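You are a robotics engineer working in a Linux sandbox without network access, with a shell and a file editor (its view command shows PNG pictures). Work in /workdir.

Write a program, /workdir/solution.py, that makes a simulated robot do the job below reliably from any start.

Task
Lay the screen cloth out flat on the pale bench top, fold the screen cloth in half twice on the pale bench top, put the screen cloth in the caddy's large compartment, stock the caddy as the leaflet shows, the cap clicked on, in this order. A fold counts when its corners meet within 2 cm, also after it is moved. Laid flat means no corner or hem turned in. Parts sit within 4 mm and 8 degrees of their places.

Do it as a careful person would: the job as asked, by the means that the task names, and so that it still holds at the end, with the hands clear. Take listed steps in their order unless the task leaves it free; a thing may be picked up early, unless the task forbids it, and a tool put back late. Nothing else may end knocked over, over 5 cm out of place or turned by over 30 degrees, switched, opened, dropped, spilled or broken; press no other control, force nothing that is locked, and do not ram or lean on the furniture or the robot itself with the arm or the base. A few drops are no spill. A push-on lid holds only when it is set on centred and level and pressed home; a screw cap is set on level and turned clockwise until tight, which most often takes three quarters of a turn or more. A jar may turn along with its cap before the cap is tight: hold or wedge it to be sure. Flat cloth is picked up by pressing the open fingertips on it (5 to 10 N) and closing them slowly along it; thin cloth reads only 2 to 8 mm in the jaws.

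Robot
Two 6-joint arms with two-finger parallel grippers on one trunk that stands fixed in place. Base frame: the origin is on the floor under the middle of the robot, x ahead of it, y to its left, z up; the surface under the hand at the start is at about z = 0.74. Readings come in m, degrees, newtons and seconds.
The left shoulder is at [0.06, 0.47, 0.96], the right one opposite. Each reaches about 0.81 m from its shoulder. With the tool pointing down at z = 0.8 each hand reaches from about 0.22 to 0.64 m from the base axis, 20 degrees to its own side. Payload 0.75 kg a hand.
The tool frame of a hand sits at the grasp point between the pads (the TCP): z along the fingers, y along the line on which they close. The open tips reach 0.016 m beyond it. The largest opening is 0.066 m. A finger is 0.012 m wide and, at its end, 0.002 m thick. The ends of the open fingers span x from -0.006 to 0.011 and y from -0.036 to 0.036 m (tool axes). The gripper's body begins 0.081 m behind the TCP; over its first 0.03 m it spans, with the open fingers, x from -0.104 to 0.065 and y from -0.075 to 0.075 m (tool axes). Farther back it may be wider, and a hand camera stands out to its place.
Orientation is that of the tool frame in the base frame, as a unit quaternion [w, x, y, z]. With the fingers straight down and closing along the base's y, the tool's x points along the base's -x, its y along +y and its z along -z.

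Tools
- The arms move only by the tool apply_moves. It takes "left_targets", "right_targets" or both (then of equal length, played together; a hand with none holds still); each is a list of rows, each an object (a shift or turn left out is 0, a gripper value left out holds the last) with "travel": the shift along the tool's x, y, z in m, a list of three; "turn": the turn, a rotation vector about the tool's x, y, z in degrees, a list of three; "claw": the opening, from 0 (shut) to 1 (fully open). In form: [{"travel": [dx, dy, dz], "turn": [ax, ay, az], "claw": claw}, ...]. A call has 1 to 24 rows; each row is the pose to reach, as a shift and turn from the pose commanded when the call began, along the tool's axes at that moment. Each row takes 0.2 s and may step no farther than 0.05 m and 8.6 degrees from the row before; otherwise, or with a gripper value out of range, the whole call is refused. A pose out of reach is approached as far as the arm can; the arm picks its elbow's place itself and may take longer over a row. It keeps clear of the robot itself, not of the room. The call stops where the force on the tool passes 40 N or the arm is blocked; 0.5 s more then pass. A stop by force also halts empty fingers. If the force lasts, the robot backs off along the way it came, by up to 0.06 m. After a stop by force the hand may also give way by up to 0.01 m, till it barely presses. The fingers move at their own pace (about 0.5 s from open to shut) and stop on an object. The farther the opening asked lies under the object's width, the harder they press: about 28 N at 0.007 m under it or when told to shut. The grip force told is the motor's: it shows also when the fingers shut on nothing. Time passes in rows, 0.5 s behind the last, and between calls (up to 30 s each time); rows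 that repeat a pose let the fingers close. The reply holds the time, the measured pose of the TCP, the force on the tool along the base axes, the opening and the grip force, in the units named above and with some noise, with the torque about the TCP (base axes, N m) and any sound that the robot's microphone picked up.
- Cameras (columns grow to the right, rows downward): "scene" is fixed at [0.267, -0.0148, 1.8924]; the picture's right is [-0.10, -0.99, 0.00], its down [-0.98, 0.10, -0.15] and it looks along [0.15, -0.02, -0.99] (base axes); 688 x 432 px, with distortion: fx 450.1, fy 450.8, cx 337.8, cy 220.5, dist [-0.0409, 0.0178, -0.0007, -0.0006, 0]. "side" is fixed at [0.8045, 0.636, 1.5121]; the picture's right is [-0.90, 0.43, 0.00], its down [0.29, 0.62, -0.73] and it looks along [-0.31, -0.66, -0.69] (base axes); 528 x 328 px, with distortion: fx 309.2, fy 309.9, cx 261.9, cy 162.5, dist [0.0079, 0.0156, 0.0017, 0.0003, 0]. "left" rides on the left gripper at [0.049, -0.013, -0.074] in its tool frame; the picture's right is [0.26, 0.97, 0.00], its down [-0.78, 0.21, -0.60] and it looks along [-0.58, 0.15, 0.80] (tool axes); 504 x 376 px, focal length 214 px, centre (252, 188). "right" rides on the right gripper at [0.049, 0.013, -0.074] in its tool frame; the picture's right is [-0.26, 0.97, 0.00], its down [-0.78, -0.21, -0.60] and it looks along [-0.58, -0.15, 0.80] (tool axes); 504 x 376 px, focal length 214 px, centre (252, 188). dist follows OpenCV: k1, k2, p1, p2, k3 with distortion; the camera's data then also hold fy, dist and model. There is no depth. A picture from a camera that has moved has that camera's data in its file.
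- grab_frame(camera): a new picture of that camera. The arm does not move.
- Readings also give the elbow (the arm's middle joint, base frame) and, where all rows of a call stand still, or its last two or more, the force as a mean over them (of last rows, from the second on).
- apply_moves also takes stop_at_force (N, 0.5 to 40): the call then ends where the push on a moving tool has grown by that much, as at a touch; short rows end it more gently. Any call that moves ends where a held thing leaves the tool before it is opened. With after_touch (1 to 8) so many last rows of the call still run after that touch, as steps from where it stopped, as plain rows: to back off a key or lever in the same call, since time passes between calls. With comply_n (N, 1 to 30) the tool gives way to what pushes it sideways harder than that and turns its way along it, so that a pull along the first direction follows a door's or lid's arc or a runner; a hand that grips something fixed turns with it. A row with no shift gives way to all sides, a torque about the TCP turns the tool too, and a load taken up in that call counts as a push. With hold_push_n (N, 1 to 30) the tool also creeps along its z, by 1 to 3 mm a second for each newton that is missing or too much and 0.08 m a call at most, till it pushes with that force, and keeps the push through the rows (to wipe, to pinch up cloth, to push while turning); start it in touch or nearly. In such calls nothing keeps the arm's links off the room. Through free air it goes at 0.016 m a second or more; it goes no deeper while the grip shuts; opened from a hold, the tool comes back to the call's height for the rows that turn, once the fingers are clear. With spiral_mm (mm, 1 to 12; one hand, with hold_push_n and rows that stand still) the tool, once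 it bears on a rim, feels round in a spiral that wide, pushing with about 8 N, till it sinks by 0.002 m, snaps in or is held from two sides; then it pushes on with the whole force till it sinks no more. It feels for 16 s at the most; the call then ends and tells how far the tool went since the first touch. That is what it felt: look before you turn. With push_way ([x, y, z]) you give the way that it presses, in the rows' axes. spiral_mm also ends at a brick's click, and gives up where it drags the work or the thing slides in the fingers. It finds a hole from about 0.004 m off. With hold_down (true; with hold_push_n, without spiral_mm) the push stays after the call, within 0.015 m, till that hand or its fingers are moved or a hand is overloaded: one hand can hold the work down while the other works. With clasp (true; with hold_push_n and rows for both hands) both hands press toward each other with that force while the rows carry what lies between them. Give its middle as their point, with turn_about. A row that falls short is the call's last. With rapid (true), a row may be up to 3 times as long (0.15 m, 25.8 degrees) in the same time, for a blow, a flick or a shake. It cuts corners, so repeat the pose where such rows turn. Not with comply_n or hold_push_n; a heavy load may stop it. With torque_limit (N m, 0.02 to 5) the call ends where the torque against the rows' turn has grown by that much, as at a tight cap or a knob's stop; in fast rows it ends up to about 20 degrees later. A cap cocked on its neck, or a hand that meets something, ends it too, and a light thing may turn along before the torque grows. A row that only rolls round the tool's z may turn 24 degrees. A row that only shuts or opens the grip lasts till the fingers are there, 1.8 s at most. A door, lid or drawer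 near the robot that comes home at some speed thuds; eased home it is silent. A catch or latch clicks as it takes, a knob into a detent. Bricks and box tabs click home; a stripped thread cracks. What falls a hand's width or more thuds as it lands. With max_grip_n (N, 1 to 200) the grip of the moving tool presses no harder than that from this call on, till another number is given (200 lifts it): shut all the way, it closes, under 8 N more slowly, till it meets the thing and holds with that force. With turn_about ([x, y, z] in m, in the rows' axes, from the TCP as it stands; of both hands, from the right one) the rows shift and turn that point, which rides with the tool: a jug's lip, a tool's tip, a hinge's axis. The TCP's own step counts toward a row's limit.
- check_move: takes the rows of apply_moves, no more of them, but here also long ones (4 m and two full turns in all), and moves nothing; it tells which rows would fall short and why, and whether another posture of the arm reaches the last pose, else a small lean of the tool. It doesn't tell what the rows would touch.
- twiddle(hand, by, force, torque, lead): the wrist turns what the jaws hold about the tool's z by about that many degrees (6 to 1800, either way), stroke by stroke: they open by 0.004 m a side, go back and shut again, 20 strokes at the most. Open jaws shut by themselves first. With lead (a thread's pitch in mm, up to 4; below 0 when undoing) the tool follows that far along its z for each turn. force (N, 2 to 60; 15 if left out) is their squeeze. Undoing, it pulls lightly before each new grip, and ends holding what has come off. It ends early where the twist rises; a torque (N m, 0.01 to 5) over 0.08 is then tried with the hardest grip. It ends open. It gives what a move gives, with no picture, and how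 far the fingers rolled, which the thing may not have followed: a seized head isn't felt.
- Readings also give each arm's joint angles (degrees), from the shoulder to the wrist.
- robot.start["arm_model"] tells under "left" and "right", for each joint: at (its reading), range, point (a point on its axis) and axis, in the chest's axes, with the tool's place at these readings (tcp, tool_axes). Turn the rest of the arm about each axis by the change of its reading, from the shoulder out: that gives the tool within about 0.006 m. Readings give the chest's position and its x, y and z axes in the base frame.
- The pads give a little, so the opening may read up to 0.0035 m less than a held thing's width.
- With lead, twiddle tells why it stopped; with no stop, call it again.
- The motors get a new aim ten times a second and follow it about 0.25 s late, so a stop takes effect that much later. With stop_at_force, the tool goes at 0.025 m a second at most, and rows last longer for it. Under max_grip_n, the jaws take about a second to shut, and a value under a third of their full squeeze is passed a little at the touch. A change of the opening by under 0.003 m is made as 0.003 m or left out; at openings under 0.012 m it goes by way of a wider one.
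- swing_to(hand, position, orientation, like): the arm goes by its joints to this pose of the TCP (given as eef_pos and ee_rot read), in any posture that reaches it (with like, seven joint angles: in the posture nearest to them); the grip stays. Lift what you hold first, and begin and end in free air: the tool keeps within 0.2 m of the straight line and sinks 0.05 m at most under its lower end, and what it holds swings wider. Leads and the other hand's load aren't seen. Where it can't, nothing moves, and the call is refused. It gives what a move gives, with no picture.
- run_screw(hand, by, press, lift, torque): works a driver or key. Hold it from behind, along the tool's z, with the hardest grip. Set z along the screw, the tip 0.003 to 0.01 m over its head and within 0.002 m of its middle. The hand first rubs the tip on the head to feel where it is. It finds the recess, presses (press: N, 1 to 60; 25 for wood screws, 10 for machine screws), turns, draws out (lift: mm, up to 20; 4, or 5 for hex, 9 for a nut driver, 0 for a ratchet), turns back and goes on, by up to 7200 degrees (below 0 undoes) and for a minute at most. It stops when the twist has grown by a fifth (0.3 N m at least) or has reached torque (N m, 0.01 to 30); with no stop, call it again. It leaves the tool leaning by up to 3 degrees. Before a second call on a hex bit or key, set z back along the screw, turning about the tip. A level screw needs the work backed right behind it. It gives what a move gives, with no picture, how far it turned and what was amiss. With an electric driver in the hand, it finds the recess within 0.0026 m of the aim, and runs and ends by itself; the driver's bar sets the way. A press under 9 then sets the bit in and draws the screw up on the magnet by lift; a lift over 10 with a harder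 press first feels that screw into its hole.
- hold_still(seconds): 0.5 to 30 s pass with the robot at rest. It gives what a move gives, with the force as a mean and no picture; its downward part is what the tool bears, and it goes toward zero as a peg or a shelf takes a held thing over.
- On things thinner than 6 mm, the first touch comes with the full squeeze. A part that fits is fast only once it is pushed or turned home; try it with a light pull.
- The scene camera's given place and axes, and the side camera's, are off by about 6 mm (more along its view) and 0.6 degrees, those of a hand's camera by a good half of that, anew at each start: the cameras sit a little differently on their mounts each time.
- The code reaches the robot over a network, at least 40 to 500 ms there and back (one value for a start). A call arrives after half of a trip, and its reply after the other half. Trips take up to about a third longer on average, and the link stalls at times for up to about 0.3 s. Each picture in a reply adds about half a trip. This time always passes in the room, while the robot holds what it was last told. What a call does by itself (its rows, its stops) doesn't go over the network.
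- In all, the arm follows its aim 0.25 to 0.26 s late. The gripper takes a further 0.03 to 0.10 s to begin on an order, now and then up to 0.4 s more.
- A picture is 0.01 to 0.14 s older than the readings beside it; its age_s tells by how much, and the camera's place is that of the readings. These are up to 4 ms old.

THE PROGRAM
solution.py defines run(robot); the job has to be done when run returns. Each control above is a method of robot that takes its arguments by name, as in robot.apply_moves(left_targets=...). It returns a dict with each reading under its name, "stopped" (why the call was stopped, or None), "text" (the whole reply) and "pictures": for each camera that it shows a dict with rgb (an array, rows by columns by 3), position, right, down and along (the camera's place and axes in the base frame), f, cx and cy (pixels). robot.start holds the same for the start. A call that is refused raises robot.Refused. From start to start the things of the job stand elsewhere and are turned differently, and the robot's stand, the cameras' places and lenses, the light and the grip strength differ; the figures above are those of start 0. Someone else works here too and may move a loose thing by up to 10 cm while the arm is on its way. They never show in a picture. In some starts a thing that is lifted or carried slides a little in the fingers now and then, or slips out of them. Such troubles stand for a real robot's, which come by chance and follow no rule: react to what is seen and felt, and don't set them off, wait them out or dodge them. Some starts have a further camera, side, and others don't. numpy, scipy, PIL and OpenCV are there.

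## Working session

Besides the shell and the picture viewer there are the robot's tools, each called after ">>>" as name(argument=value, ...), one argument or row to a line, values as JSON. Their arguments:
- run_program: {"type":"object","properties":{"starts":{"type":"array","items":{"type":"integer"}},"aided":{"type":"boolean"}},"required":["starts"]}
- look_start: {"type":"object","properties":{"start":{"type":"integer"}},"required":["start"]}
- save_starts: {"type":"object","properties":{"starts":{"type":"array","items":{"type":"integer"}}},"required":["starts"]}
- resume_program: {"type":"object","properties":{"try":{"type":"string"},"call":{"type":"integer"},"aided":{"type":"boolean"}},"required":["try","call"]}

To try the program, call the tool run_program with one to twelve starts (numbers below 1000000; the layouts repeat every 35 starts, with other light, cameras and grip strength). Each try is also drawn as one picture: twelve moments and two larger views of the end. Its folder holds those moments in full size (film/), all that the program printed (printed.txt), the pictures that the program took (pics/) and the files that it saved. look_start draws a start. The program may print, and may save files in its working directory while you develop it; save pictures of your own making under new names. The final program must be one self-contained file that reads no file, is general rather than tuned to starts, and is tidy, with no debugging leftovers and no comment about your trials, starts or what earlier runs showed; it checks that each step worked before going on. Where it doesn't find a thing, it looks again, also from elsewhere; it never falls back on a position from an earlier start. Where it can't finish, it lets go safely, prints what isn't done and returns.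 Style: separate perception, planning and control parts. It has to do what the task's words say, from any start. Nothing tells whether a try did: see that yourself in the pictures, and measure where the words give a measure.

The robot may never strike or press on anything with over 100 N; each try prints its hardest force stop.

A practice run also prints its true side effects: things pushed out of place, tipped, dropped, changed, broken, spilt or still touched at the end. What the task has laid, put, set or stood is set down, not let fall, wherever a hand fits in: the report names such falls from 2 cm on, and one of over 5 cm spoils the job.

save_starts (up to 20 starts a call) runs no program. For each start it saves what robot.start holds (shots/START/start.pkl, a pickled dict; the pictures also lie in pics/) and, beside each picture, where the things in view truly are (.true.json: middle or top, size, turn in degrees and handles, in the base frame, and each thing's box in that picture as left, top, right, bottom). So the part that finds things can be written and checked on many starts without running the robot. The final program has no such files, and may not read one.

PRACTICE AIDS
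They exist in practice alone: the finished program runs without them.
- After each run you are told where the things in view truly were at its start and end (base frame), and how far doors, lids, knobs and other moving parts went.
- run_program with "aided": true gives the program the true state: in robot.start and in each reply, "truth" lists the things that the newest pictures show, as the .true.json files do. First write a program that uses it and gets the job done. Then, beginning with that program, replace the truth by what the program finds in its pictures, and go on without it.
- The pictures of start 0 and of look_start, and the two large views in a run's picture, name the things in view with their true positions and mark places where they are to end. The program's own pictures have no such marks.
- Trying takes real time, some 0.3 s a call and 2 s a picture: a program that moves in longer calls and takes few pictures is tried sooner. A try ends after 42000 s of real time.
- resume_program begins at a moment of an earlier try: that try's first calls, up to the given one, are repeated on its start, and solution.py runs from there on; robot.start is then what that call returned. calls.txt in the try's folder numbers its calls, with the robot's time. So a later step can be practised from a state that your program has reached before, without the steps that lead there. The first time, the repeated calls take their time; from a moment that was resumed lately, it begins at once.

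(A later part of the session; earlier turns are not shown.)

```bash
cd /workdir/runs; for d in 066_start* 055_start*; do grep -h -B2 -E "STEP fold it in half (T|F)" $d/log.txt | grep -v '^--' | sed -E 's/.*gaps/gaps/; s/ open.*//; s/.*area/area/; s/sides.*miss/miss/; s/.*STEP fold it in half//' | paste - - - | sed "s/^/$d /"; done; cd ../dev; python3 sum5.py 066
```

```text
066_start12 gaps [295, 306, 24, 11, 284, 296]	area 0.494 miss [2.9, -0.2, 13.7, 5.2] 	 False [149.8, 303.6]
066_start23 gaps [293, 300, 6, 9, 289, 297]	area 0.498 miss [3.5, 2.8, 8.0, 3.3] 	 True [148.0, 301.0]
066_start25 gaps [296, 298, 4, 3, 294, 295]	area 0.496 miss [3.5, 3.4, 2.2, 2.1] 	 True [151.1, 296.3]
066_start26 gaps [11, 300, 282, 290, 272, 20]	area 0.486 miss [4.0, 3.2, 0.1, 1.9] 	 True [149.0, 295.0]
066_start27 gaps [294, 295, 3, 4, 291, 293]	area 0.500 miss [4.8, 6.2, 2.9, 6.6] 	 True [149.6, 298.2]
066_start28 gaps [2, 296, 294, 297, 295, 3]	area 0.495 miss [2.1, 4.5, 2.3, 1.8] 	 True [149.8, 298.0]
066_start31 gaps [25, 307, 296, 293, 282, 11]	area 0.505 miss [3.2, 6.0, 14.0, 3.2] 	 False [152.5, 306.7]
066_start31 gaps [5, 301, 296, 296, 292, 5]	area 0.501 miss [4.1, 4.2, 2.1, 4.4] 	 True [151.1, 299.7]
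066_start31 gaps [10, 298, 295, 294, 291, 4]	area 0.481 miss [4.9, 6.5, 4.3, 3.8] 	 True [148.5, 297.1]
066_start32 gaps [17, 298, 297, 286, 285, 13]	area 0.495 miss [1.7, 2.8, 4.8, 3.1] 	 True [149.7, 297.6]
066_start34 gaps [16, 303, 291, 298, 286, 13]	area 0.496 miss [3.8, 3.9, 11.6, 5.6] 	 True [151.4, 302.7]
066_start6 gaps [7, 297, 294, 296, 293, 4]	area 0.496 miss [4.0, 3.6, 4.5, 4.0] 	 True [150.7, 296.5]
055_start0 gaps [8, 296, 295, 297, 296, 5]	area 0.487 miss [1.8, 2.7, 2.8, 3.9] 	 True [147.1, 298.3]
055_start11 gaps [4, 299, 292, 296, 289, 7]	area 0.491 miss [4.3, 5.0, 3.3, 6.0] 	 True [149.9, 299.4]
055_start15 gaps [4, 298, 299, 295, 296, 2]	area 0.493 miss [2.6, 3.4, 6.7, 3.8] 	 True [149.1, 296.5]
055_start16 gaps [298, 296, 2, 22, 298, 296]	area 0.494 miss [4.5, 8.3, 6.0, 2.9] 	 True [152.7, 297.9]
055_start18 gaps [11, 302, 294, 298, 290, 9]	area 0.483 miss [2.3, 2.0, 7.9, -0.4] 	 True [146.8, 297.6]
055_start2 gaps [293, 301, 9, 12, 287, 294]	area 0.488 miss [2.4, 2.0, 3.8, 4.8] 	 True [146.1, 300.6]
055_start20 gaps [291, 299, 5, 10, 288, 297]	area 0.498 miss [4.2, 3.1, 3.4, 3.6] 	 True [149.4, 299.4]
055_start8 gaps [21, 303, 295, 294, 286, 10]	area 0.497 miss [4.9, 2.2, 10.5, 12.7] 	 False [147.9, 304.4]
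055_start9 gaps [28, 291, 291, 296, 297, 5]	area 0.491 miss [8.6, 3.4, 4.5, 5.4] 	 True [152.5, 295.9]
6 | t198 0:30 1:131 2:1X29 3:Sa30 4:St82 5:Dt72 6:p90/24 7:p94/23 8:p95/23 9:p99/23 10:k98/9 11:Dt77 12:p88 13:p94/7F 14:p92/9 15:p89 16:p91/10 17:p91/10 18:Dt70 19:p81 20:p94/14 21:p98/14 22:p99/14 23:k99/8F 24:99/8F DONE t1118
12 | t133 0:22 1:131 2:Sa29 3:125 4:St58 5:127 6:134 7:144 8:X43 9:X43 10:X42 11:St42 12:Sa83 13:Dt70 14:p72 15:p82 16:p82 17:p94/12 18:p96/13 19:k95/12 20:k95/12 21:Dt71 22:p90/13 23:p93/11 24:p97/12 25:k97/12 26:k97/10 27:Flip74 28:Da72 29:p89 30:p95/12 31:p97/12 32:p98/12 33:k98/6F 34:98/7F DONE t1280
21 | t191 0:XXX14
23 | t183 0:26 1:137 2:St34 3:139 4:St42 5:Sa81 6:St76 7:Sa85 8:Dt74 9:p92/13 10:p92/14 11:p92/12 12:p92/13 13:p96/12 14:Da75 15:p96/12 16:p96/12 17:p97/11 18:k97/7 19:Flip80 20:Dt79 21:p91/10 22:p97/6 23:p97/7 24:k97/6F 25:98/6F DONE t1027
25 | t223 0:21 1:136 2:Sa47 3:St86 4:Da76 5:p88 6:p98/8F 7:k98/5F 8:98/5F DONE t538
26 | t184 0:21 1:152 2:Sa48 3:X47 4:X48 5:X48 6:St45 7:Sa48 8:St46 9:St49 10:St41 11:Sa37 12:St42 13:Sa38 14:St42 15:St76 16:Da69 17:p86 18:p96/12 19:p97/11 20:k96/6F 21:96/5F DONE t1036
27 | t253 0:27 1:127 2:Sa38 3:St80 4:Dt64 5:p92/6 6:p94/4 7:p96/5 8:p98/5F 9:98/5F DONE t542
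28 | t220 0:24 1:129 2:Sa39 3:St73 4:Sa92/7 5:p94/6 6:p95/6 7:p95/7 8:p94/5 9:Dt77 10:p96/5 11:p97/5 12:p99/5F 13:99/5F DONE t653
30 | t260 0:36 1:127 2:St62 3:Sa39 4:St86 5:Da72 6:p90/15 7:p91/9 8:p97/17 9:k96/26 10:k96/23 11:Dt76 12:p88 13:p96/30 14:p95/30 15:p96/30 16:k96/28 17:Flip76 18:X71 19:Da47 20:Sa40 21:St33 22:Sa53 23:St82 24:Da76 25:p75 26:p83 27:p86 28:p92/18 29:p92/17 30:p94/19 31:k94/19
31 | t213 0:27 1:X29 2:Sa38 3:St71 4:Da73 5:p92/11 6:p95/13 7:p96/20 8:p97/14 9:p98/11 10:k98/6F 11:98/6F DONE t568
32 | t243 0:X19 1:129 2:131 3:Sa30 4:Sa30 5:St80 6:Dt72 7:p89 8:p97/10 9:p98/10 10:p98/10 11:k98/5F 12:98/5F DONE t687
34 | t314 0:32 1:137 2:St34 3:Sa39 4:Sa38 5:St81 6:Da78 7:p81 8:p86 9:p82 10:p88 11:p88 12:p90/13 13:sl95/21 14:k95/12 15:k95/11 16:Dt76 17:p82 18:p98/7F 19:k98/7F 20:k98/6F 21:98/7F DONE t948
```

```bash
cd /workdir; cat src/62_part_jobs.py src/24_bench.py src/60_setup.py
```

```text
# ======================================================================================
# The job: clearing room and stocking the caddy
# ======================================================================================

STOCKING_ORDER = (BOTTLE, CAP, BRUSH, TUBE, BULB)
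SEARCH_POSES = [("left", 5, 0.33), ("left", 5, 0.5), ("left", 35, 0.5), ("left", 45, 0.34),
                ("right", 55, 0.4), ("right", 35, 0.5), ("right", 5, 0.42), ("right", -15, 0.3)]


def survey(rig, bench):
    """Look at the whole bench with the arms out of the way."""
    rig.stow(*SIDES)
    bench.update(rig.look("scene", 2))


def hand_views(rig, z=0.97):
    """Pictures of the bench from the hands' cameras, one at a time."""
    for side, azimuth, reach in SEARCH_POSES:
        rig.fetch(side, polar_pose(side, azimuth, reach, z), FULL_OPENING)
        yield rig.look(side)


def find_bench(rig, scene):
    """The bench with the caddy and the tray on it; what the scene camera does not show, the hands' cameras look for."""
    bench, views = Bench(scene), hand_views(rig, 1.05)
    while not (bench.caddy and bench.tray):
        view = next(views, None)
        if view is None:
            raise Trouble("the caddy and the tray cannot both be found")
        bench.update_boxes(view, only_missing=True)
        survey(rig, bench)
    return bench


def search(rig, bench, part):
    """If it is not known where a part is, look for it from above and then with the hands' cameras."""
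    if part not in bench.loose:
        survey(rig, bench)
    return part in bench.loose or any(bench.update_from_hand(view, part) for view in hand_views(rig))


def locate(rig, bench, part):
    if not search(rig, bench, part):
        raise Trouble(f"the {part.name} cannot be found")
    return bench.loose[part]


def handle(rig, bench, part, plan, finish):
    """Take a part and finish with it as told. After a mishap, stand it somewhere if it is still held."""
    handler = Handler(rig, bench, part, plan)
    try:
        handler.take()
        finish(handler)
        return True
    except Mishap as mishap:
        log('MISHAP', mishap)  #D
        bench.failed[part].append(plan)
        rescue(handler)
        return False


def rescue(handler):
    """Stand a held part on a free spot close by; failing that, lower it where it is."""
    errors, part = handler.arm.errors, handler.part
    try:
        if handler.held and handler.view:
            here = handler.held.carried(handler.grip, handler.arm.goal).foot
            handler.go_to(handler.arm.goal.shifted(UP * max(OVER_CADDY_Z - here[2], 0.035 * (part is CAP))))
            for spot in free_spots(handler.bench, part, [], lambda spots: length(spots - here[:2])):
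                for _, yaw in grasps(errors, spot, handler.plan.lean, narrow_opening(part), handler.bench.solids()):
                    handler.plan = replace(handler.plan, put_yaw=yaw)
                    if can_turn(errors, handler.arm.goal, handler.pose_for(at_height(spot.foot, CARRY_Z))):
                        return handler.set_down(spot.foot)
    except Mishap as mishap:
        log('MISHAP in rescue', mishap)  #D
    try:
        if handler.held:
            handler.lower(handler.arm.pose.tip[2] - BENCH_Z)
    except Mishap:
        pass
    handler.let_go()


def shift_part(rig, bench, part, keep_out, cost):
    """Bring a part to the cheapest free spot that a hand can reach; False if there is no way."""
    plan = plan_shift(rig.errors, bench, locate(rig, bench, part), keep_out, cost)
    if plan:
        handle(rig, bench, part, plan, Handler.stand_up if plan.goal.standing else Handler.lay_down)
    return plan is not None


def make_way(rig, bench, part, keep_out):
    """Move the nearest neighbour of a part that no hand can get at."""
    here = bench.loose[part].middle[:2]
    apart = {other: length(sighting.middle[:2] - here) for other, sighting in bench.loose.items() if other is not part}
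    return any(shift_part(rig, bench, other, keep_out + [Solid(here, 0, radius=0.17)], lambda spots: length(spots - here))
               for other in sorted(apart, key=lambda other: (other is BRUSH, apart[other])) if apart[other] < 0.16)


def clear_room(rig, bench):
    """Stand the parts aside that are in the way of the work on the cloth. One that the cloth covers has to wait."""
    left_out, patience = [], {part: len(plans) + 2 for part, plans in bench.failed.items()}
    for _ in range(12):
        survey(rig, bench)
        in_way = [part for part in bench.in_the_way() if part not in left_out and len(bench.failed[part]) < patience[part]]
        if not in_way:
            break
        part = max(in_way, key=lambda part: bench.loose[part].middle[1])
        here, keep_out = bench.loose[part].middle[:2], [bench.work_area(0.09)]
        no_nearer = [Solid(here - [0, 1], 0, half=(1, 1.05))]
        if not (shift_part(rig, bench, part, keep_out, lambda spots: length(spots - here) - spots[:, 1])
                or shift_part(rig, bench, part, no_nearer, lambda spots: length(spots - SHOULDER["left"][:2]))):
            left_out.append(part)


def stock_part(rig, bench, part):
    """Put one part in its place, by way of the middle of the bench if the right hand cannot reach it."""
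    relay = lambda spots: length(spots - [bench.corner[0] + 0.14, -0.06])
    for _ in range(12):
        survey(rig, bench)
        sighting, rig.heard = locate(rig, bench, part), ""
        plan = sighting.standing and plan_transfer(rig.errors["right"], bench, sighting, [bench.seat(part)], bench.failed[part])
        if plan and plan.cost < 8:
            if handle(rig, bench, part, plan, Handler.put_on_bottle if part is CAP else Handler.seat):
                seen = bench.in_seat(rig.look("right"), part)
                if seen:
                    if part is CAP:
                        click_cap(rig, seen)
                    return bench.seated.append(part)
        elif not shift_part(rig, bench, part, [], relay) and not make_way(rig, bench, part, []):
            raise Trouble(f"no hand can get at the {part.name}")
    raise Trouble(f"the {part.name} could not be put in its place")


def click_cap(rig, cap):
    if "snap" not in rig.heard and not any(press_cap(rig, cap.at(CAP.height)) for _ in range(3)):
        raise Trouble("the cap does not click on")


def still_seated(rig, bench, part):
    """Look at a part in the caddy from above, from up to three sides."""
    place = bench.seat(part).foot[:2]
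    for turn in (0, -35, 35):
        yaw = heading(place - SHOULDER["right"][:2]) + turn
        pose = reaching(rig.arms["right"].errors, at_height(place - 0.01 * direction(yaw), SAFE_Z), yaw)
        if pose:
            rig.fetch("right", pose, FULL_OPENING)
            if bench.in_seat(rig.look("right"), part):
                return True
    return False


def stock_caddy(rig, bench):
    """Put all the parts in their places, then see that they are all still there."""
    for _ in range(3):
        for part in STOCKING_ORDER:
            if part not in bench.seated:
                stock_part(rig, bench, part)
                log('STOCKED', part.name)  #D
        for part in STOCKING_ORDER[::-1]:
            under_cap = part is BOTTLE and CAP in bench.seated
            if not under_cap and not still_seated(rig, bench, part):
                bench.seated.remove(part)
        if len(bench.seated) == len(STOCKING_ORDER):
            return
    raise Trouble("the parts do not stay in their places")


# ======================================================================================
# Perception: the caddy's sockets, and what is known of the bench
# ======================================================================================

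BENCH_WIDTH, WIDTH_IN_USE = 1.24, 1.06      # leads lie along the right end
LINING = 0.004                    # the floors of the tray and the caddy lie this high above the bench
TRAY = Solid(np.zeros(2), BENCH_Z + 0.018, half=(0.04, 0.125))
CADDY = Solid(np.zeros(2), BENCH_Z + 0.036, half=(0.14, 0.106))
COMPARTMENT = Solid(np.array([-0.036, 0.0]), BENCH_Z + LINING, half=(0.1, 0.101))
SOCKETS = {     # from left to right as the leaflet has them: place in the caddy, height and middle radius of the rim
    BOTTLE: ((0.103, 0.0762), 0.0357, 0.021), BRUSH: ((0.103, 0.0282), 0.0357, 0.0103),
    TUBE: ((0.103, -0.0148), 0.0357, 0.0155), BULB: ((0.103, -0.072), 0.0252, 0.0175)}
TRUNK = [Solid(np.zeros(2), 0.843, half=(0.16, 0.284)), Solid(np.zeros(2), 0.808, half=(0.189, 0.5)),
         *(Solid(SHOULDER[side][:2], 0.885, 0.121) for side in SIDES)]      # what the arms keep clear of by themselves
COLLAR = 0.103                    # the height on the bottle of the collar over which the cap goes
CAP_SEAT = 0.0925                 # the height on the bottle of the cap's lower edge when it is on


def rim_points(caddy, part, wider=0.0):
    place, height, radius = SOCKETS[part]
    circle = np.array([direction(angle) for angle in range(0, 360, 8)])
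    return at_height(caddy.place(place) + (radius + wider) * circle, BENCH_Z + height + caddy.top - CADDY.top)


def rim_in_view(view, caddy, part):
    """Which points of a socket's rim the picture shows."""
    pixels = view.project(rim_points(caddy, part))
    return view.inside(pixels, 3) & (sample(view.hidden, pixels) == 0)


def fit_sockets(view, caddy, part, empty):
    """The caddy moved to where the empty sockets' rims shine, one of them best; and how clearly that one shows.
    Where several rims are in view, their spacing also tells how far below the camera they are."""
    shade, middle = np.log(blur(view.rgb.mean(2), 0.6) + 4), rim_points(caddy, part).mean(0)
    slope = (middle - view.pose.place)[:2] / (middle - view.pose.place)[2]

    def moved(x, y, rise=0.0, turn=0.0):
        place = middle[:2] + [x, y] + rise * slope + rot_z(turn)[:2, :2] @ (caddy.middle - middle[:2])
        return replace(caddy, middle=place, top=caddy.top + rise, yaw=caddy.yaw + turn)

    def shine(box, which):
        hole, inner, outer, beside = (sample(shade, view.project(rim_points(box, which, wider)))
                                      for wider in (-0.0022, -0.0008, 0.0008, 0.0022))
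        steps = (inner - hole).clip(-0.1, 0.3) + (outer - beside).clip(-0.1, 0.3)
        return (steps * rim_in_view(view, box, which)).mean()

    all_shine = lambda x: sum(shine(moved(*x), which) for which in [part, *empty])
    fit = max(itertools.product(np.arange(-0.015, 0.0151, 0.0015), repeat=2), key=all_shine)
    fit = climb(lambda x: shine(moved(*x), part), fit, [0.001, 0.001])
    if sum(rim_in_view(view, moved(*fit), which).mean() > 0.6 for which in empty) > 1:
        rises = np.arange(-0.006, 0.0061, 0.002) + CADDY.top - caddy.top
        fit = climb(all_shine, max(([*fit, rise, turn] for rise in rises for turn in (-1, 0, 1)), key=all_shine), [0.0005, 0.0005, 0.001, 0.5])
    return moved(*fit), shine(moved(*fit), part)


class Bench:
    """What is known of the bench top and the things on it."""

    def __init__(self, scene):
        self.corner = find_bench_corner(scene)
        self.tray = self.caddy = self.cloth = None
        self.fold_faces = None                              # the direction from the cloth's middle to its last fold
        self.loose, self.seated = {}, []
        self.failed = {part: [] for part in PARTS}          # the ways to handle each part that have not worked
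        self.update(scene)

    def place(self, back, right):
        """The point so far behind the bench's front edge and so far from its left edge."""
        return self.corner + [back, -right]

    def floor_at(self, places):
        """The height on which a part would rest; 0 off the part of the bench that is in use."""
        places = np.asarray(places)[..., :2]
        in_use = (abs(places - self.place(0.23, WIDTH_IN_USE / 2)) < [0.23, WIDTH_IN_USE / 2]).all(-1)
        lined = sum(box.beside(places) < 0 for box in (self.tray, self.caddy) if box)
        return in_use * (BENCH_Z + LINING * lined)

    def compartment(self):
        return replace(COMPARTMENT, middle=self.caddy.place(COMPARTMENT.middle), yaw=self.caddy.yaw)

    def seat(self, part):
        """The part in its place in the caddy."""
        foot = at_height(self.caddy.place(SOCKETS[BOTTLE if part is CAP else part][0]), BENCH_Z + LINING + self.caddy.top - CADDY.top)
        return Sighting(part, foot + (part is CAP) * CAP_SEAT * UP, UP)

    def without_seated(self, view, but=None):
        for part in self.seated:
            view = view if part is but else hide(view, self.seat(part), margin=4)
        return view

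    def in_seat(self, view, part):
        """The part, if a picture from close by shows it in its place."""
        seat = self.seat(part)
        seen = fit_seated(self.without_seated(view, but=part) if part is not CAP else view, seat, CADDY.top)
        log('in_seat', part.name, mm(seen.middle - seat.middle), 'tilt %.1f score %.2f' % (seen.tilt, seen.score), true_part(RIG[0], part))  #D
        shot(view, 'seat', seen.pieces())  #D
        return seen if seen.score > 0.42 and length(seen.middle - seat.middle) < 0.007 and seen.tilt < 7 else None

    def work_area(self, margin=0.0):
        """The part of the bench that the work on the cloth needs."""
        return Solid(self.place(0.25, 0.68), 0, margin, (0.3, 0.34))

    def in_the_way(self):
        """The loose parts that stand in the work area or by the cloth."""
        near_cloth = lambda sighting: self.cloth is not None and self.cloth.depth(sighting.balls()).max() > -0.045
        return [part for part, sighting in self.loose.items() if (part is not BRUSH or not self.tray.beside(sighting.foot) < 0)
                and (self.work_area().beside(sighting.middle) < 0 or near_cloth(sighting))]

    def note_caddy(self, caddy):
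        self.caddy = replace(caddy, yaw=wrap(caddy.yaw, 180))

    def update_boxes(self, view, only_missing=False):
        """Look for the caddy and the tray. The slim brush is too faint from afar, but its ring is on the tray."""
        tray, caddy = find_box(view, TRAY, "tray", self.floor_at), find_box(view, CADDY, "grey", self.floor_at)
        is_news = lambda seen, known: seen and (not known or not only_missing and length(seen.middle - known.middle) > 0.012)
        if is_news(caddy, self.caddy):
            self.note_caddy(caddy)
        if is_news(tray, self.tray):
            if not self.tray or BRUSH in self.loose and length(self.loose[BRUSH].foot[:2] - self.tray.middle) < 0.02:
                self.loose[BRUSH] = resting(BRUSH, tray.middle, BENCH_Z + LINING)
            self.tray = tray

    def update(self, scene):
        """Take in a picture of the scene camera."""
        self.update_boxes(scene)
        self.scene = scene  #D
        self.cloth = see_cloth(scene, self.floor_at)
        wanted = [part for part in PARTS if part is not BRUSH and part not in self.seated]
        self.loose.update(find_parts(self.without_seated(scene), self.floor_at, wanted, self.loose, least=0.2))

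    def update_from_hand(self, view, part):
        """Look for a part in a picture of a hand's camera."""
        wanted = [other for other in ([BOTTLE] if part is CAP else []) + [part] if other not in self.seated]
        found = find_parts(self.without_seated(view), self.floor_at, wanted, self.loose, least=0.33)
        for q, f in found.items(): log('hand sees', q.name, mm(f.foot), 'tilt %.0f col %.2f crisp %.2f' % (f.tilt, f.score, crispness(view, f, 2)), true_part(RIG[0], q))  #D
        self.loose.update(found)
        return found.get(part)

    def fixtures(self):
        """The robot's trunk, the leaflet that leans away at the back, the wall on the right, and the leads."""
        back = [Solid(self.place(depth + 0.3, BENCH_WIDTH / 2), BENCH_Z + top, half=(0.3, BENCH_WIDTH / 2))
                for depth, top in ((0.475, 0.07), (0.51, 0.15), (0.55, 0.3))]
        return TRUNK + back + [Solid(self.place(0.3, BENCH_WIDTH + 0.3), 2.0, half=(1.0, 0.3)),
                               Solid(self.place(0.45, 1.15), BENCH_Z + 0.012, half=(0.21, 0.07))]

    def caddy_solids(self):
        caddy = self.caddy
        return caddy.hollow(BENCH_Z + LINING) + [Solid(caddy.place((0.0655, 0)), caddy.top, 0.0015, (0, caddy.half[1]), caddy.yaw)] + [
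            Solid(caddy.place(place), BENCH_Z + height, radius + 0.001) for place, height, radius in SOCKETS.values()]

    def standing(self, without=()):
        sightings = [sighting for sighting in (*self.loose.values(), *map(self.seat, self.seated)) if sighting.part not in without]
        return [solid for sighting in sightings for solid in sighting.solids()]

    def solids(self, without=()):
        return self.fixtures() + self.tray.hollow(BENCH_Z + LINING) + self.caddy_solids() + self.standing(without)


# ======================================================================================
# The job: getting ready
# ======================================================================================

SURVEY_POSES = {        # azimuth, reach, height, lean, twist
    "left": [(58, 0.42, 0.97, 0, -20), (48, 0.54, 0.95, 0, 30), (45, 0.62, 0.94, 25, -30), (35, 0.48, 0.94, -10, -60),
             (20, 0.42, 0.94, 0, 60), (25, 0.32, 0.95, 10, 0), (60, 0.56, 0.94, 20, -70), (38, 0.46, 0.98, -15, 70)],
    "right": [(50, 0.40, 0.97, 0, -20), (48, 0.54, 0.95, 0, 30), (45, 0.62, 0.94, 25, -30), (28, 0.52, 0.92, -10, -50),
              (10, 0.50, 0.92, 0, 60), (25, 0.32, 0.92, 10, 0), (30, 0.56, 0.90, 15, -70), (35, 0.44, 0.96, -15, 70)]}


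def get_ready(rig):
    """Clear the scene camera's view and calibrate the cameras and arms on the bench top."""
    for side in SIDES:
        here = rig.arms[side].pose
        rig.swing(side, Pose(at_height(here.place, max(here.place[2], 1.0)), hand_axes(0)))
    rig.travel({side: stowed(side) for side in SIDES}, openings={side: FULL_OPENING for side in SIDES})
    scene, views = rig.look("scene", 3), {side: [] for side in SIDES}
    given = scene.pose
    for attempt in range(2):
        for side in SIDES:
            for azimuth, reach, z, lean, twist in SURVEY_POSES[side]:
                rig.travel({side: polar_pose(side, azimuth - 6 * attempt, reach - 0.04 * attempt, z, lean, twist)})
                views[side].append(rig.look(side))
            rig.travel({side: stowed(side)})
        scene.pose, errors = given, {side: ArmErrors(side) for side in SIDES}
        misfit = calibrate(scene, views, errors)
        if misfit < 6:
            rig.scene_pose = scene.pose
            for side in SIDES:
                rig.arms[side].errors = errors[side]
            return scene
    raise Trouble("the cameras could not be calibrated on the bench top")
```

```bash
cd /workdir/runs; for d in 066_start26 066_start32 066_start34 055_start16 055_start9 055_start8; do echo $d;  grep -h -B2 -E "STEP lay" $d/log.txt | head -1 | sed -E 's/.*corners//; s/gaps.*//'; grep -h -B2 -E "STEP fold it in half (T|F)" $d/log.txt | head -1 | sed -E 's/ open.*//'; done; cd ../dev; f(){ ls ../runs/$1/c*_f*.pkl | awk -v n=$2 -F'/c' '{split($2,a,"_"); if (a[1]+0<n) l=$0} END{print l}' | sed 's/..\/runs\///'; }; n(){ ls ../runs/$1/st$2_* | head -1 | sed -E 's/.*_([0-9]+).pkl/\1/'; }; L=""; for k in 1 2; do for d in 066_start26 055_start16 055_start9 066_start31; do L="$L $(f $d $(n $d $k))"; done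; done; echo $L; H=0.2 python3 z.py 4 $L
```

```text
066_start26
 [[283, -186, 743], [570, -157, 741], [555, 131, 742], [277, 99, 741]] 
[482 t1079] f22 corners [[410, -203, 752], [418, -195, 753], [509, 80, 747], [495, 66, 744]] gaps [11, 300, 282, 290, 272, 20]
066_start32
 [[331, -135, 742], [619, -117, 751], [620, 159, 752], [333, 159, 741]] 
[353 t728] f13 corners [[457, -209, 741], [455, -196, 752], [545, 75, 754], [547, 74, 741]] gaps [17, 298, 297, 286, 285, 13]
066_start34
 [[514, 107, 748], [231, 59, 747], [267, -228, 746], [557, -179, 741]] 
[514 t989] f22 corners [[482, 37, 756], [478, 33, 741], [388, -251, 741], [397, -241, 741]] gaps [16, 303, 291, 298, 286, 13]
055_start16
 [[266, -33, 746], [330, -322, 741], [608, -265, 746], [545, 23, 741]] 
[394 t916] f17 corners [[538, 1, 741], [395, -260, 741], [415, -268, 746], [537, 2, 742]] gaps [298, 296, 2, 22, 298, 296]
055_start9
 [[577, 48, 748], [291, 1, 746], [337, -290, 744], [624, -226, 741]] 
[269 t595] f13 corners [[544, -17, 749], [523, -1, 741], [403, -272, 741], [407, -274, 743]] gaps [28, 291, 291, 296, 297, 5]
055_start8
 [[562, 45, 745], [278, -18, 753], [337, -295, 757], [620, -244, 741]] 
[278 t648] f11 corners [[497, 35, 749], [511, 21, 741], [416, -257, 741], [424, -251, 743]] gaps [21, 303, 295, 294, 286, 10]
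066_start26/c461_f21.pkl 055_start16/c373_f16.pkl 055_start9/c248_f12.pkl 066_start31/c274_f11.pkl 066_start26/c482_f22.pkl 055_start16/c394_f17.pkl 055_start9/c269_f13.pkl 066_start31/c447_f23.pkl
```

View /workdir/view/a.png

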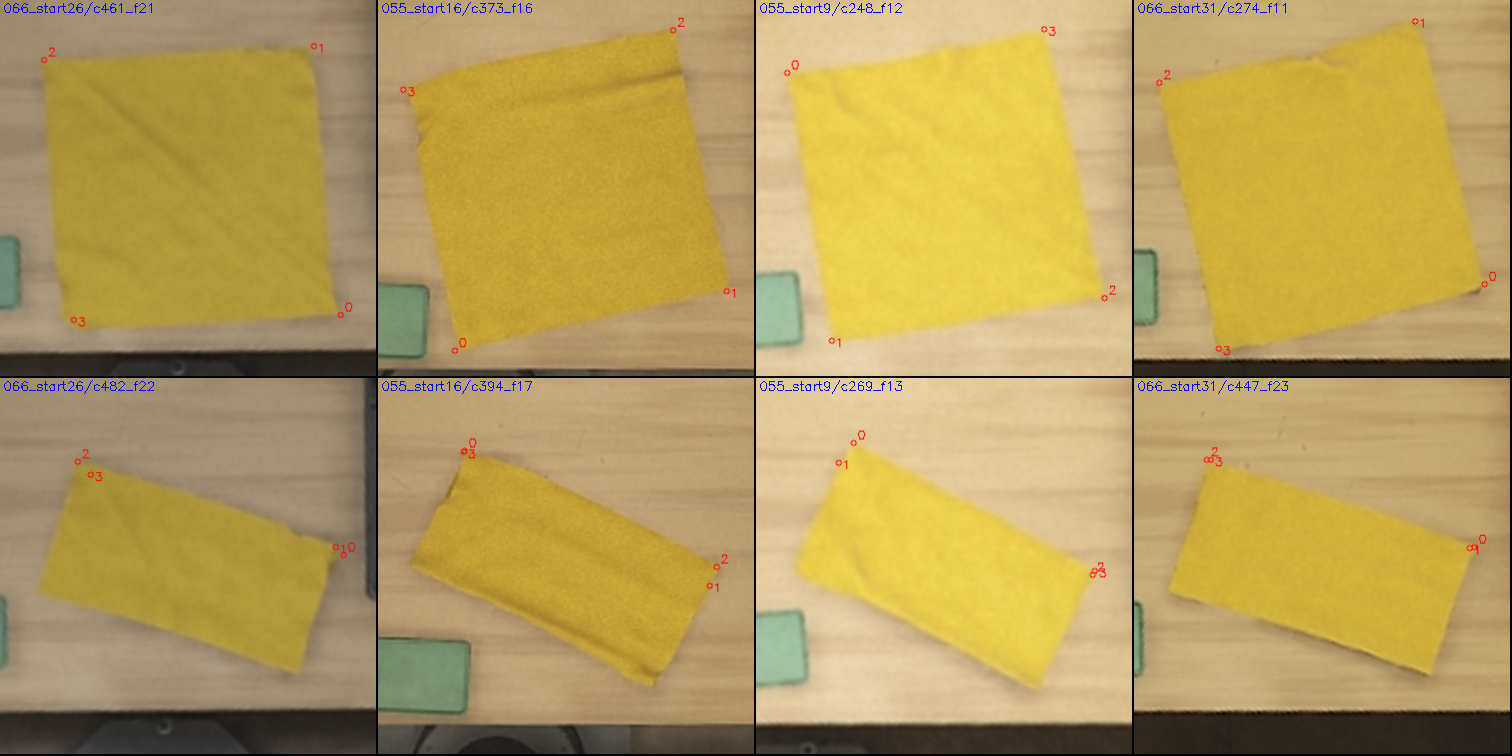

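```bash
cd /workdir/dev; python3 build.py dbg.py t10.py; cat a23.py | head -20; cat > a36.py <<'E'
# outline figures of folded states against true gaps
from a23 import *
import re
def states(runs,name):
    for r in runs:
        for d in sorted(glob.glob('/workdir/runs/%s_start*'%r)):
            tag=None
            for l in open(d+'/log.txt'):
                m=re.match(r'\[(\d+) t\d+\] (f\d+) area',l)
                if m: tag='c%03d_%s.pkl'%(int(m[1]),m[2])
                if re.search('STEP %s (T|F)'%name,l): yield d+'/'+tag
I=lambda a:np.round(1000*np.asarray(a)).astype(int)
if __name__=='__main__':
  k=int(sys.argv[1]); name=['lay the cloth out flat','fold it in half','fold it in half again','put it in the caddy'][k]
  rows=[]
  for f in states(sys.argv[2:],name):
    b,V,d=loadc(f); o=b.cloth; C=np.array(d['truth']['screen cloth']['own_corners']); g=np.sort(length(C[:,None]-C[None])[np.triu_indices(4,1)]); g2=np.sort(length(C[:,None,:2]-C[None,:,:2])[np.triu_indices(4,1)])
    F=o.frame(); s=length(F-np.roll(F,1,0)); c=o.full_corners(); s2=length(c-np.roll(c,1,0)); j=[0,1,5,5][k]
    rows.append((g[j],'%-16s gap %3d xy %3d'%(f.split('/')[-2].replace('_start','/')+'@'+f.split('/')[-1][1:4],I(g[j]),I(g2[j])),'box',I(o.box()),'frame',I(np.sort(s)),'full',I(np.sort(s2)),'diag',I(np.sort(length(c[:2]-c[2:]))),'miss',I(-o.depth(c).min()),'bulge',I(o.sides()[1].max()),'sh %.3f'%(o.share*[1,2,4,4][k])))
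  for r in sorted(rows,key=lambda r:r[0]): print(*r[1:])
E
python3 a36.py 1 055 066; python3 a36.py 3 055 066
```

```text
from fake import *
import lib,time,glob,pickle,re,sys
lib.log=lambda *a:None; lib.mm=lambda a:np.round(1000*np.asarray(a,float)).astype(int).tolist()
def loadc(f):
    d=pickle.load(open(f,'rb')); b=fake_bench(0,0); b.corner=d['corner']; b.tray=replace(TRAY,middle=d['tray'][0],yaw=d['tray'][1]); b.caddy=replace(CADDY,middle=d['caddy'][0],yaw=d['caddy'][1])
    b.loose={BRUSH:resting(BRUSH,b.tray.middle,BENCH_Z+LINING)}; b.cloth=Outline(d['outline'])
    v=d['view']; V=View.__new__(View); V.rgb=v['rgb']; V.pose=Pose(v['place'],v['axes']); V.focal=v['focal']; V.centre=v['centre']; V.distortion=v['dist']; V.cache={}; V.hidden=v['hidden']
    return b,V,d
def files(run): return sorted(glob.glob('/workdir/runs/%s_start*/c*.pkl'%run),key=lambda f:(int(re.search(r'start(\d+)',f)[1]),int(re.search(r'/c(\d+)',f)[1])))
if __name__=='__main__':
  for f in files('041')[::2]:
    b,V,d=loadc(f); t=time.time(); g=plan_deep_hold(ERR,b,d['held'].reshape(-1,2),0); H=whole_hems(b.cloth,d['held'].reshape(-1,2))
    if b.cloth.share<0.68 and not g: continue
    out='%s:%s %.2f hems %s'%(re.search(r'start(\d+)',f)[1],f.split('_')[-1][:-4],b.cloth.share,[round(float(c),1) for c,_ in H[:4]])
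    if g:
        paths,key=raising_bar(ERR,b,g); start,tw=bar_between(g); ways=TOWARDS if (b.cloth.middle-start[:2])@direction(start[3]+90)>0 else AWAY
        key[4]=0.265; P=plan_bar_lay(ERR,b,key,tw,0.22,ways,sheet_shape(0.265,0.22,0.115),[(0,0.067),(0,0.058),(-0.035,0.008),(-0.035,0.002)])
        out+=' %s %s'%('near' if ways is TOWARDS else 'far',P and (P[1],[(lib.mm(P[0][s][-1].tip[:2]),round(float(P[0][s][-1].axes[2,1]),2)) for s in SIDES]))
    t1=time.time()-t; t=time.time(); F=b.cloth.frame()
    if b.cloth.share>0.68: out+=' pulls %s'%[bool(plan_pull(ERR,b,c)) for c in (F[::2],F[1::2])]
066/28@322       gap   3 xy   3 box [150 298] frame [143 146 296 297] full [140 145 297 297] diag [329 329] miss 4 bulge 5 sh 0.989
066/25@284       gap   4 xy   2 box [151 296] frame [146 146 293 293] full [146 147 292 293] diag [328 328] miss 4 bulge 7 sh 0.991
055/15@237       gap   4 xy   4 box [149 296] frame [144 146 293 296] full [142 146 294 296] diag [327 330] miss 7 bulge 9 sh 0.985
066/27@297       gap   4 xy   3 box [149 298] frame [144 149 293 298] full [147 149 294 298] diag [331 331] miss 7 bulge 6 sh 1.001
066/31@447       gap   5 xy   5 box [151 299] frame [146 148 294 296] full [146 147 296 297] diag [330 331] miss 4 bulge 6 sh 1.002
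066/6@468        gap   7 xy   4 box [150 296] frame [145 148 290 296] full [147 147 291 297] diag [328 329] miss 4 bulge 6 sh 0.993
055/11@313       gap   7 xy   7 box [150 299] frame [141 146 293 299] full [142 148 293 297] diag [327 331] miss 6 bulge 9 sh 0.982
055/0@295        gap   8 xy   5 box [147 298] frame [141 146 294 298] full [137 145 293 298] diag [326 328] miss 4 bulge 7 sh 0.974
066/23@489       gap   9 xy   8 box [148 301] frame [145 146 294 301] full [143 147 295 300] diag [328 334] miss 9 bulge 9 sh 0.997
055/20@209       gap  10 xy   9 box [149 299] frame [146 147 292 299] full [143 146 292 300] diag [326 332] miss 5 bulge 8 sh 0.997
066/31@619       gap  10 xy   5 box [148 297] frame [137 144 292 295] full [146 148 291 295] diag [326 330] miss 6 bulge 7 sh 0.962
055/18@360       gap  11 xy  11 box [147 297] frame [142 144 289 298] full [138 144 289 298] diag [322 329] miss 8 bulge 6 sh 0.966
055/2@281        gap  12 xy  11 box [146 300] frame [141 145 292 300] full [142 143 292 300] diag [328 329] miss 5 bulge 6 sh 0.976
066/34@514       gap  16 xy  13 box [151 303] frame [143 147 288 303] full [146 154 288 304] diag [331 332] miss 11 bulge 12 sh 0.992
066/32@353       gap  17 xy  13 box [150 298] frame [146 146 292 296] full [144 147 293 296] diag [327 330] miss 5 bulge 7 sh 0.991
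066/26@482       gap  20 xy  20 box [149 295] frame [144 145 290 291] full [139 146 290 291] diag [323 324] miss 4 bulge 8 sh 0.973
055/8@278        gap  21 xy  20 box [148 304] frame [145 146 289 308] full [146 146 287 307] diag [330 332] miss 13 bulge 14 sh 0.995
055/16@394       gap  22 xy  22 box [152 298] frame [142 148 294 297] full [142 155 296 297] diag [326 336] miss 8 bulge 9 sh 0.988
066/12@626       gap  24 xy  24 box [150 304] frame [143 145 292 305] full [146 147 291 306] diag [328 337] miss 14 bulge 11 sh 0.988
066/31@296       gap  25 xy  24 box [152 306] frame [140 152 297 307] full [144 146 297 307] diag [334 336] miss 15 bulge 14 sh 1.010
055/9@269        gap  28 xy  26 box [152 296] frame [142 146 292 295] full [144 156 292 294] diag [327 331] miss 9 bulge 7 sh 0.981
055/2@339        gap   8 xy   8 box [151 152] frame [148 149 150 151] full [147 149 150 151] diag [208 213] miss 7 bulge 6 sh 1.025
066/27@360       gap  11 xy   8 box [151 154] frame [145 147 151 154] full [146 147 152 155] diag [210 214] miss 7 bulge 5 sh 1.024
066/23@550       gap  13 xy  10 box [151 153] frame [146 148 150 154] full [144 145 149 152] diag [209 209] miss 5 bulge 6 sh 1.021
055/15@316       gap  16 xy  16 box [152 157] frame [143 147 154 156] full [143 146 154 156] diag [209 215] miss 11 bulge 10 sh 1.033
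055/18@420       gap  16 xy  12 box [149 154] frame [143 147 150 154] full [143 147 151 154] diag [210 211] miss 10 bulge 8 sh 1.012
066/32@414       gap  17 xy   6 box [150 151] frame [147 148 149 151] full [148 148 149 153] diag [208 214] miss 6 bulge 5 sh 1.017
055/20@267       gap  19 xy  19 box [151 160] frame [144 148 152 164] full [145 147 155 164] diag [214 218] miss 12 bulge 8 sh 1.050
066/26@543       gap  20 xy  10 box [151 151] frame [143 148 150 150] full [144 146 149 150] diag [207 209] miss 8 bulge 7 sh 0.997
055/0@355        gap  26 xy  26 box [147 160] frame [143 147 149 162] full [142 148 149 163] diag [207 219] miss 13 bulge 8 sh 1.031
055/11@371       gap  31 xy  31 box [158 170] frame [153 155 159 171] full [146 152 159 169] diag [217 226] miss 20 bulge 22 sh 1.131
055/16@454       gap  34 xy  33 box [151 170] frame [141 147 151 174] full [141 147 153 177] diag [215 221] miss 11 bulge 10 sh 1.069
066/25@346       gap  34 xy  30 box [148 169] frame [142 150 164 164] full [140 149 159 168] diag [209 227] miss 19 bulge 13 sh 1.067
055/9@329        gap  50 xy  46 box [155 169] frame [146 154 162 171] full [145 153 161 169] diag [218 227] miss 9 bulge 8 sh 1.130
```

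```bash
cd /workdir/runs; for s in 12 31 34 26 6 28; do echo "== $s"; grep -h -B3 -A2 -E "TR F1 start" 066_start$s/log.txt | grep -E "TR|pinched" | sed -e 's/^\[[0-9]* t[0-9]*\] //' | tr -s ' ' | cut -c1-190; done; cd ../dev; python3 a36.py 0 066
```

```text
== 12
pinched {'left': ([400.1, 11.5], -72, 0.0, 0.0026, [4.0, -0.6, -0.5], 9, 0), 'right': ([480.4, -240.0], 108, 0.0, 0.0026, [1.5, -1.2, -0.8], 8, 0)}
TR F1 start u [-120 116 -108 121] v [-138 -151 152 143] z [9 1 4 5] tipz 36 max 377 top 53 w [0.0026, 0.0026]
TR F1 hang u [-18 -7 -13 12] v [-137 -151 153 143] z [48 49 62 45] tipz 175 max 304 top 192 w [0.0026, 0.0026]
TR F1 laid u [125 125 108 130] v [-137 -148 157 148] z [1 1 1 5] tipz 13 max 306 top 25 w [0.0026, 0.0026]
== 31
pinched {'left': ([394.4, 32.0], -77, 0.0, 0.0027, [2.2, -0.9, 0.5], 7, 0), 'right': ([454.6, -222.9], 103, 0.0, 0.0024, [0.1, -0.6, 0.1], 8, 0)}
TR F1 start u [-119 120 -118 130] v [-144 -150 149 138] z [10 3 9 10] tipz 36 max 383 top 51 w [0.0027, 0.0024]
TR F1 hang u [-17 3 12 26] v [-137 -146 154 141] z [47 42 59 51] tipz 175 max 301 top 190 w [0.0027, 0.0024]
TR F1 laid u [133 135 117 138] v [-138 -149 157 144] z [1 3 1 8] tipz 12 max 307 top 23 w [0.0027, 0.0024]
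pinched {'left': ([425.2, 54.2], -90, 0.0, 0.0024, [1.3, 1.1, 0.8], 7, 0), 'right': ([425.8, -211.3], 90, 0.0, 0.002, [1.1, -1.3, -0.2], 7, 0)}
TR F1 start u [-121 123 -121 123] v [-150 -145 143 151] z [1 1 7 1] tipz 36 max 387 top 51 w [0.0024, 0.002]
TR F1 hang u [-8 2 -7 9] v [-150 -145 141 150] z [46 45 43 41] tipz 175 max 301 top 191 w [0.0024, 0.002]
TR F1 laid u [131 133 128 131] v [-149 -144 147 152] z [ 2 4 8 10] tipz 11 max 301 top 25 w [0.0024, 0.002]
pinched {'left': ([405.1, 43.5], -82, 0.0, 0.0027, [1.9, 0.3, 0.5], 10, 0), 'right': ([440.0, -217.4], 98, 0.0, 0.0027, [0.4, 0.1, -0.3], 7, 0)}
TR F1 start u [-120 123 -122 120] v [-144 -148 152 145] z [1 3 4 9] tipz 36 max 387 top 51 w [0.0027, 0.0027]
TR F1 hang u [-14 3 -14 5] v [-140 -146 152 147] z [45 43 45 49] tipz 175 max 299 top 190 w [0.0027, 0.0027]
TR F1 laid u [130 132 132 128] v [-144 -146 152 148] z [ 1 4 3 12] tipz 11 max 298 top 26 w [0.0024, 0.0027]
== 34
pinched {'left': ([376.1, 69.7], -82, 0.0, 0.003, [0.4, 1.5, 0.4], 8, 0), 'right': ([412.7, -189.2], 98, 0.0, 0.0031, [0.2, -1.9, -0.1], 6, 0)}
TR F1 start u [-120 119 -126 120] v [-143 -148 152 143] z [7 7 5 1] tipz 37 max 388 top 51 w [0.0029, 0.0023]
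TR F1 hang u [ 0 10 0 2] v [-140 -146 155 141] z [50 42 46 45] tipz 175 max 301 top 190 w [0.0029, 0.0023]
TR F1 laid u [124 128 122 128] v [-140 -145 158 145] z [ 1 16 1 1] tipz 12 max 303 top 29 w [0.0029, 0.0023]
== 26
pinched {'left': ([410.5, 109.0], -86, 0.0, 0.003, [1.9, 0.6, 0.8], 7, 0), 'right': ([427.0, -152.7], 94, 0.0, 0.003, [0.8, 0.8, 0.9], 11, 0)}
TR F1 start u [-121 120 -122 123] v [-137 -145 154 144] z [1 1 2 1] tipz 36 max 385 top 51 w [0.003, 0.0026]
TR F1 hang u [ 8 8 6 15] v [-134 -146 155 144] z [49 46 45 43] tipz 175 max 301 top 190 w [0.003, 0.0026]
TR F1 laid u [123 132 126 130] v [-129 -147 154 144] z [ 4 6 12 14] tipz 11 max 301 top 24 w [0.003, 0.0026]
== 6
pinched {'left': ([428.2, 124.5], -89, 0.0, 0.0035, [1.2, 0.0, -0.2], 8, 0), 'right': ([434.0, -139.0], 91, 0.0, 0.0037, [1.9, -0.1, 0.2], 7, 0)}
TR F1 start u [-121 115 -123 125] v [-146 -152 146 141] z [15 1 8 1] tipz 37 max 382 top 52 w [0.0031, 0.0024]
TR F1 hang u [-18 -2 -12 0] v [-145 -149 146 139] z [45 43 43 40] tipz 174 max 296 top 189 w [0.0031, 0.0024]
TR F1 laid u [127 127 131 133] v [-150 -151 146 143] z [1 8 1 2] tipz 12 max 297 top 25 w [0.0029, 0.0024]
== 28
pinched {'left': ([432.9, 57.8], -89, 0.0, 0.003, [0.9, -2.6, 0.8], 11, 0), 'right': ([438.9, -208.2], 91, 0.0, 0.0023, [0.8, -0.7, -0.3], 9, 0)}
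TR F1 start u [-123 118 -123 123] v [-153 -155 142 139] z [7 1 3 1] tipz 37 max 383 top 52 w [0.0028, 0.0023]
TR F1 hang u [-11 -3 -9 0] v [-151 -153 142 141] z [41 44 46 44] tipz 175 max 295 top 191 w [0.0028, 0.0023]
TR F1 laid u [131 130 127 131] v [-152 -151 145 143] z [1 3 1 2] tipz 11 max 297 top 26 w [0.0028, 0.0023]
066/32@332       gap 276 xy 276 box [294 296] frame [284 290 294 296] full [281 289 292 293] diag [401 414] miss 5 bulge 6 sh 0.977
066/26@461       gap 280 xy 280 box [292 298] frame [287 290 290 291] full [284 285 285 286] diag [396 410] miss 6 bulge 9 sh 0.964
066/31@274       gap 281 xy 281 box [292 300] frame [288 290 290 296] full [287 290 290 296] diag [409 414] miss 7 bulge 9 sh 0.979
066/23@466       gap 282 xy 282 box [291 297] frame [286 290 292 296] full [283 285 294 295] diag [406 412] miss 6 bulge 9 sh 0.975
066/31@426       gap 284 xy 284 box [293 298] frame [286 291 294 296] full [287 288 291 293] diag [408 412] miss 6 bulge 6 sh 0.982
066/25@259       gap 286 xy 286 box [295 296] frame [288 291 293 295] full [286 290 290 292] diag [409 410] miss 5 bulge 7 sh 0.980
066/12@604       gap 287 xy 287 box [294 294] frame [290 292 293 293] full [287 290 292 293] diag [407 414] miss 7 bulge 7 sh 0.982
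066/34@492       gap 287 xy 287 box [294 297] frame [286 289 293 297] full [290 291 292 295] diag [407 420] miss 7 bulge 6 sh 0.978
066/27@276       gap 287 xy 287 box [296 298] frame [288 290 296 297] full [285 287 288 293] diag [407 408] miss 5 bulge 8 sh 0.983
066/31@598       gap 288 xy 288 box [295 296] frame [286 286 296 297] full [285 285 292 292] diag [406 410] miss 6 bulge 7 sh 0.978
066/28@300       gap 289 xy 289 box [297 298] frame [291 293 294 295] full [285 289 297 299] diag [412 415] miss 5 bulge 5 sh 0.993
066/6@446        gap 290 xy 289 box [295 296] frame [291 292 292 293] full [291 291 294 296] diag [414 415] miss 8 bulge 8 sh 0.986
```

```bash
cd /workdir/runs; awk '/^def (take_ridge|crease|fold_again|plan_second_fold)/{on=1} /^$/{on=0} on' 055_start20/solution.py | grep -v '#D' | cut -c1-170; grep RIDGE_LIFT\ = 055_start20/solution.py; for d in 055_start*; do grep -h -E "hold \[|F2 plan|pinched|STEP fold it in half again" $d/log.txt | awk '/F2 plan/{on=1;next} /STEP/{on=0} on' | sed -E 's/.*hold //; s/.*pinched.*, (0\.0[0-9]*), \[.*/P\1/' | tr '\n' ' '; echo; done | grep .
```

```text
def plan_second_fold(errors, bench):
    """The right hand's grips from the middle of the first fold to the middle of the open side, the left hand's grip
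    by the first fold, paths that lay the cloth down with its spine towards the caddy, and their heading."""
    closed, opposite = (bench.cloth.side_facing(sign * bench.fold_faces)[0] for sign in (1, -1))
    inward = unit(opposite - closed)
    places = np.linspace(closed + TUNE['first'] * inward, opposite - 0.021 * inward, 5)
    trail = Trail(paying_out(SPINE_HANG, 0.01, TUNE['drag2']), sheet_shape(0.125, 0.135),
                  ways_about(TUNE['way2'], range(-131, -90, 8)), (bench.corner[0] + 0.18, -0.08))
    for grips in itertools.islice(spine_grips(errors, bench, (closed + 0.025 * inward, places[-1])), 0, 12, 3):
        if lay := plan_hang_and_lay(errors, bench, grips, SPINE_LIFT, trail, [grip.tilt for grip in grips.values()]):
            return [replace(grips["right"], place=place) for place in places], grips["left"], *lay
    return None
def take_ridge(rig, side, grip):
    """Close the fingers, which are over it already, on a ridge that stands up from the cloth, and lift it a little."""
    rig.move(side, grip.above(TUNE['ridge'] + grip.opening / 2 * np.sin(np.radians(grip.roll))), speed=0.06)
    close_slowly(rig, {side: grip})
    rig.move(side, grip.above(SPINE_LIFT), speed=0.06)
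def crease(rig, side, grips):
    """Pinch the doubled cloth at its fold, where both layers rise, and work that ridge across it grip by grip.
    If the first pinch has the upper layer only, it is made again nearer to the fold."""
    pinch(rig, {side: replace(grips[0], opening=0.05)}, 4.0, SPINE_LIFT)
    again = [replace(grips[0], place=grips[0].place - 0.008 * direction(grips[0].yaw))] * (rig.arms[side].width < FOUR_LAYERS)
    for grip in again + grips[1:]:
        rig.grip({side: grip.opening})
        take_ridge(rig, side, grip)
        check_hold(rig, [side], FOUR_LAYERS)
def fold_again(rig, bench):
    steps, grip, paths, way = needed(plan_second_fold(rig.errors, bench))
    crease(rig, "right", steps)
    rig.travel({"left": grip.hovering(rig.errors["left"])}, openings={"left": grip.opening})
    rig.move("left", grip.above(0.035))
    take_ridge(rig, "left", grip)
    follow(rig, paths)
    release(rig, SIDES)
    bench.fold_faces = direction(way)
P0.0086 [0.0029] [0.0032] [0.0035] [0.0029] [0.0038] 
P0.0044 [0.0044] [0.0034] [0.0037] [0.0037] [0.0039] 
P0.0024 [0.0024] [0.0022] P0.0028 [0.0028] [0.003] [0.0032] [0.0032] [0.0038] 
P0.0087 [0.0027] [0.0036] [0.0034] [0.004] [0.0039] 
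P0.004 [0.0037] [0.003] [0.0032] [0.0035] [0.004] 
P0.0053 [0.0028] [0.0028] [0.0034] [0.0031] [0.0045] 
P0.0077 [0.0067] [0.0035] [0.0032] [0.0029] [0.0042] 
P0.0088 [0.0081] [0.0081] [0.0088] [0.0029] [0.0034] 
```

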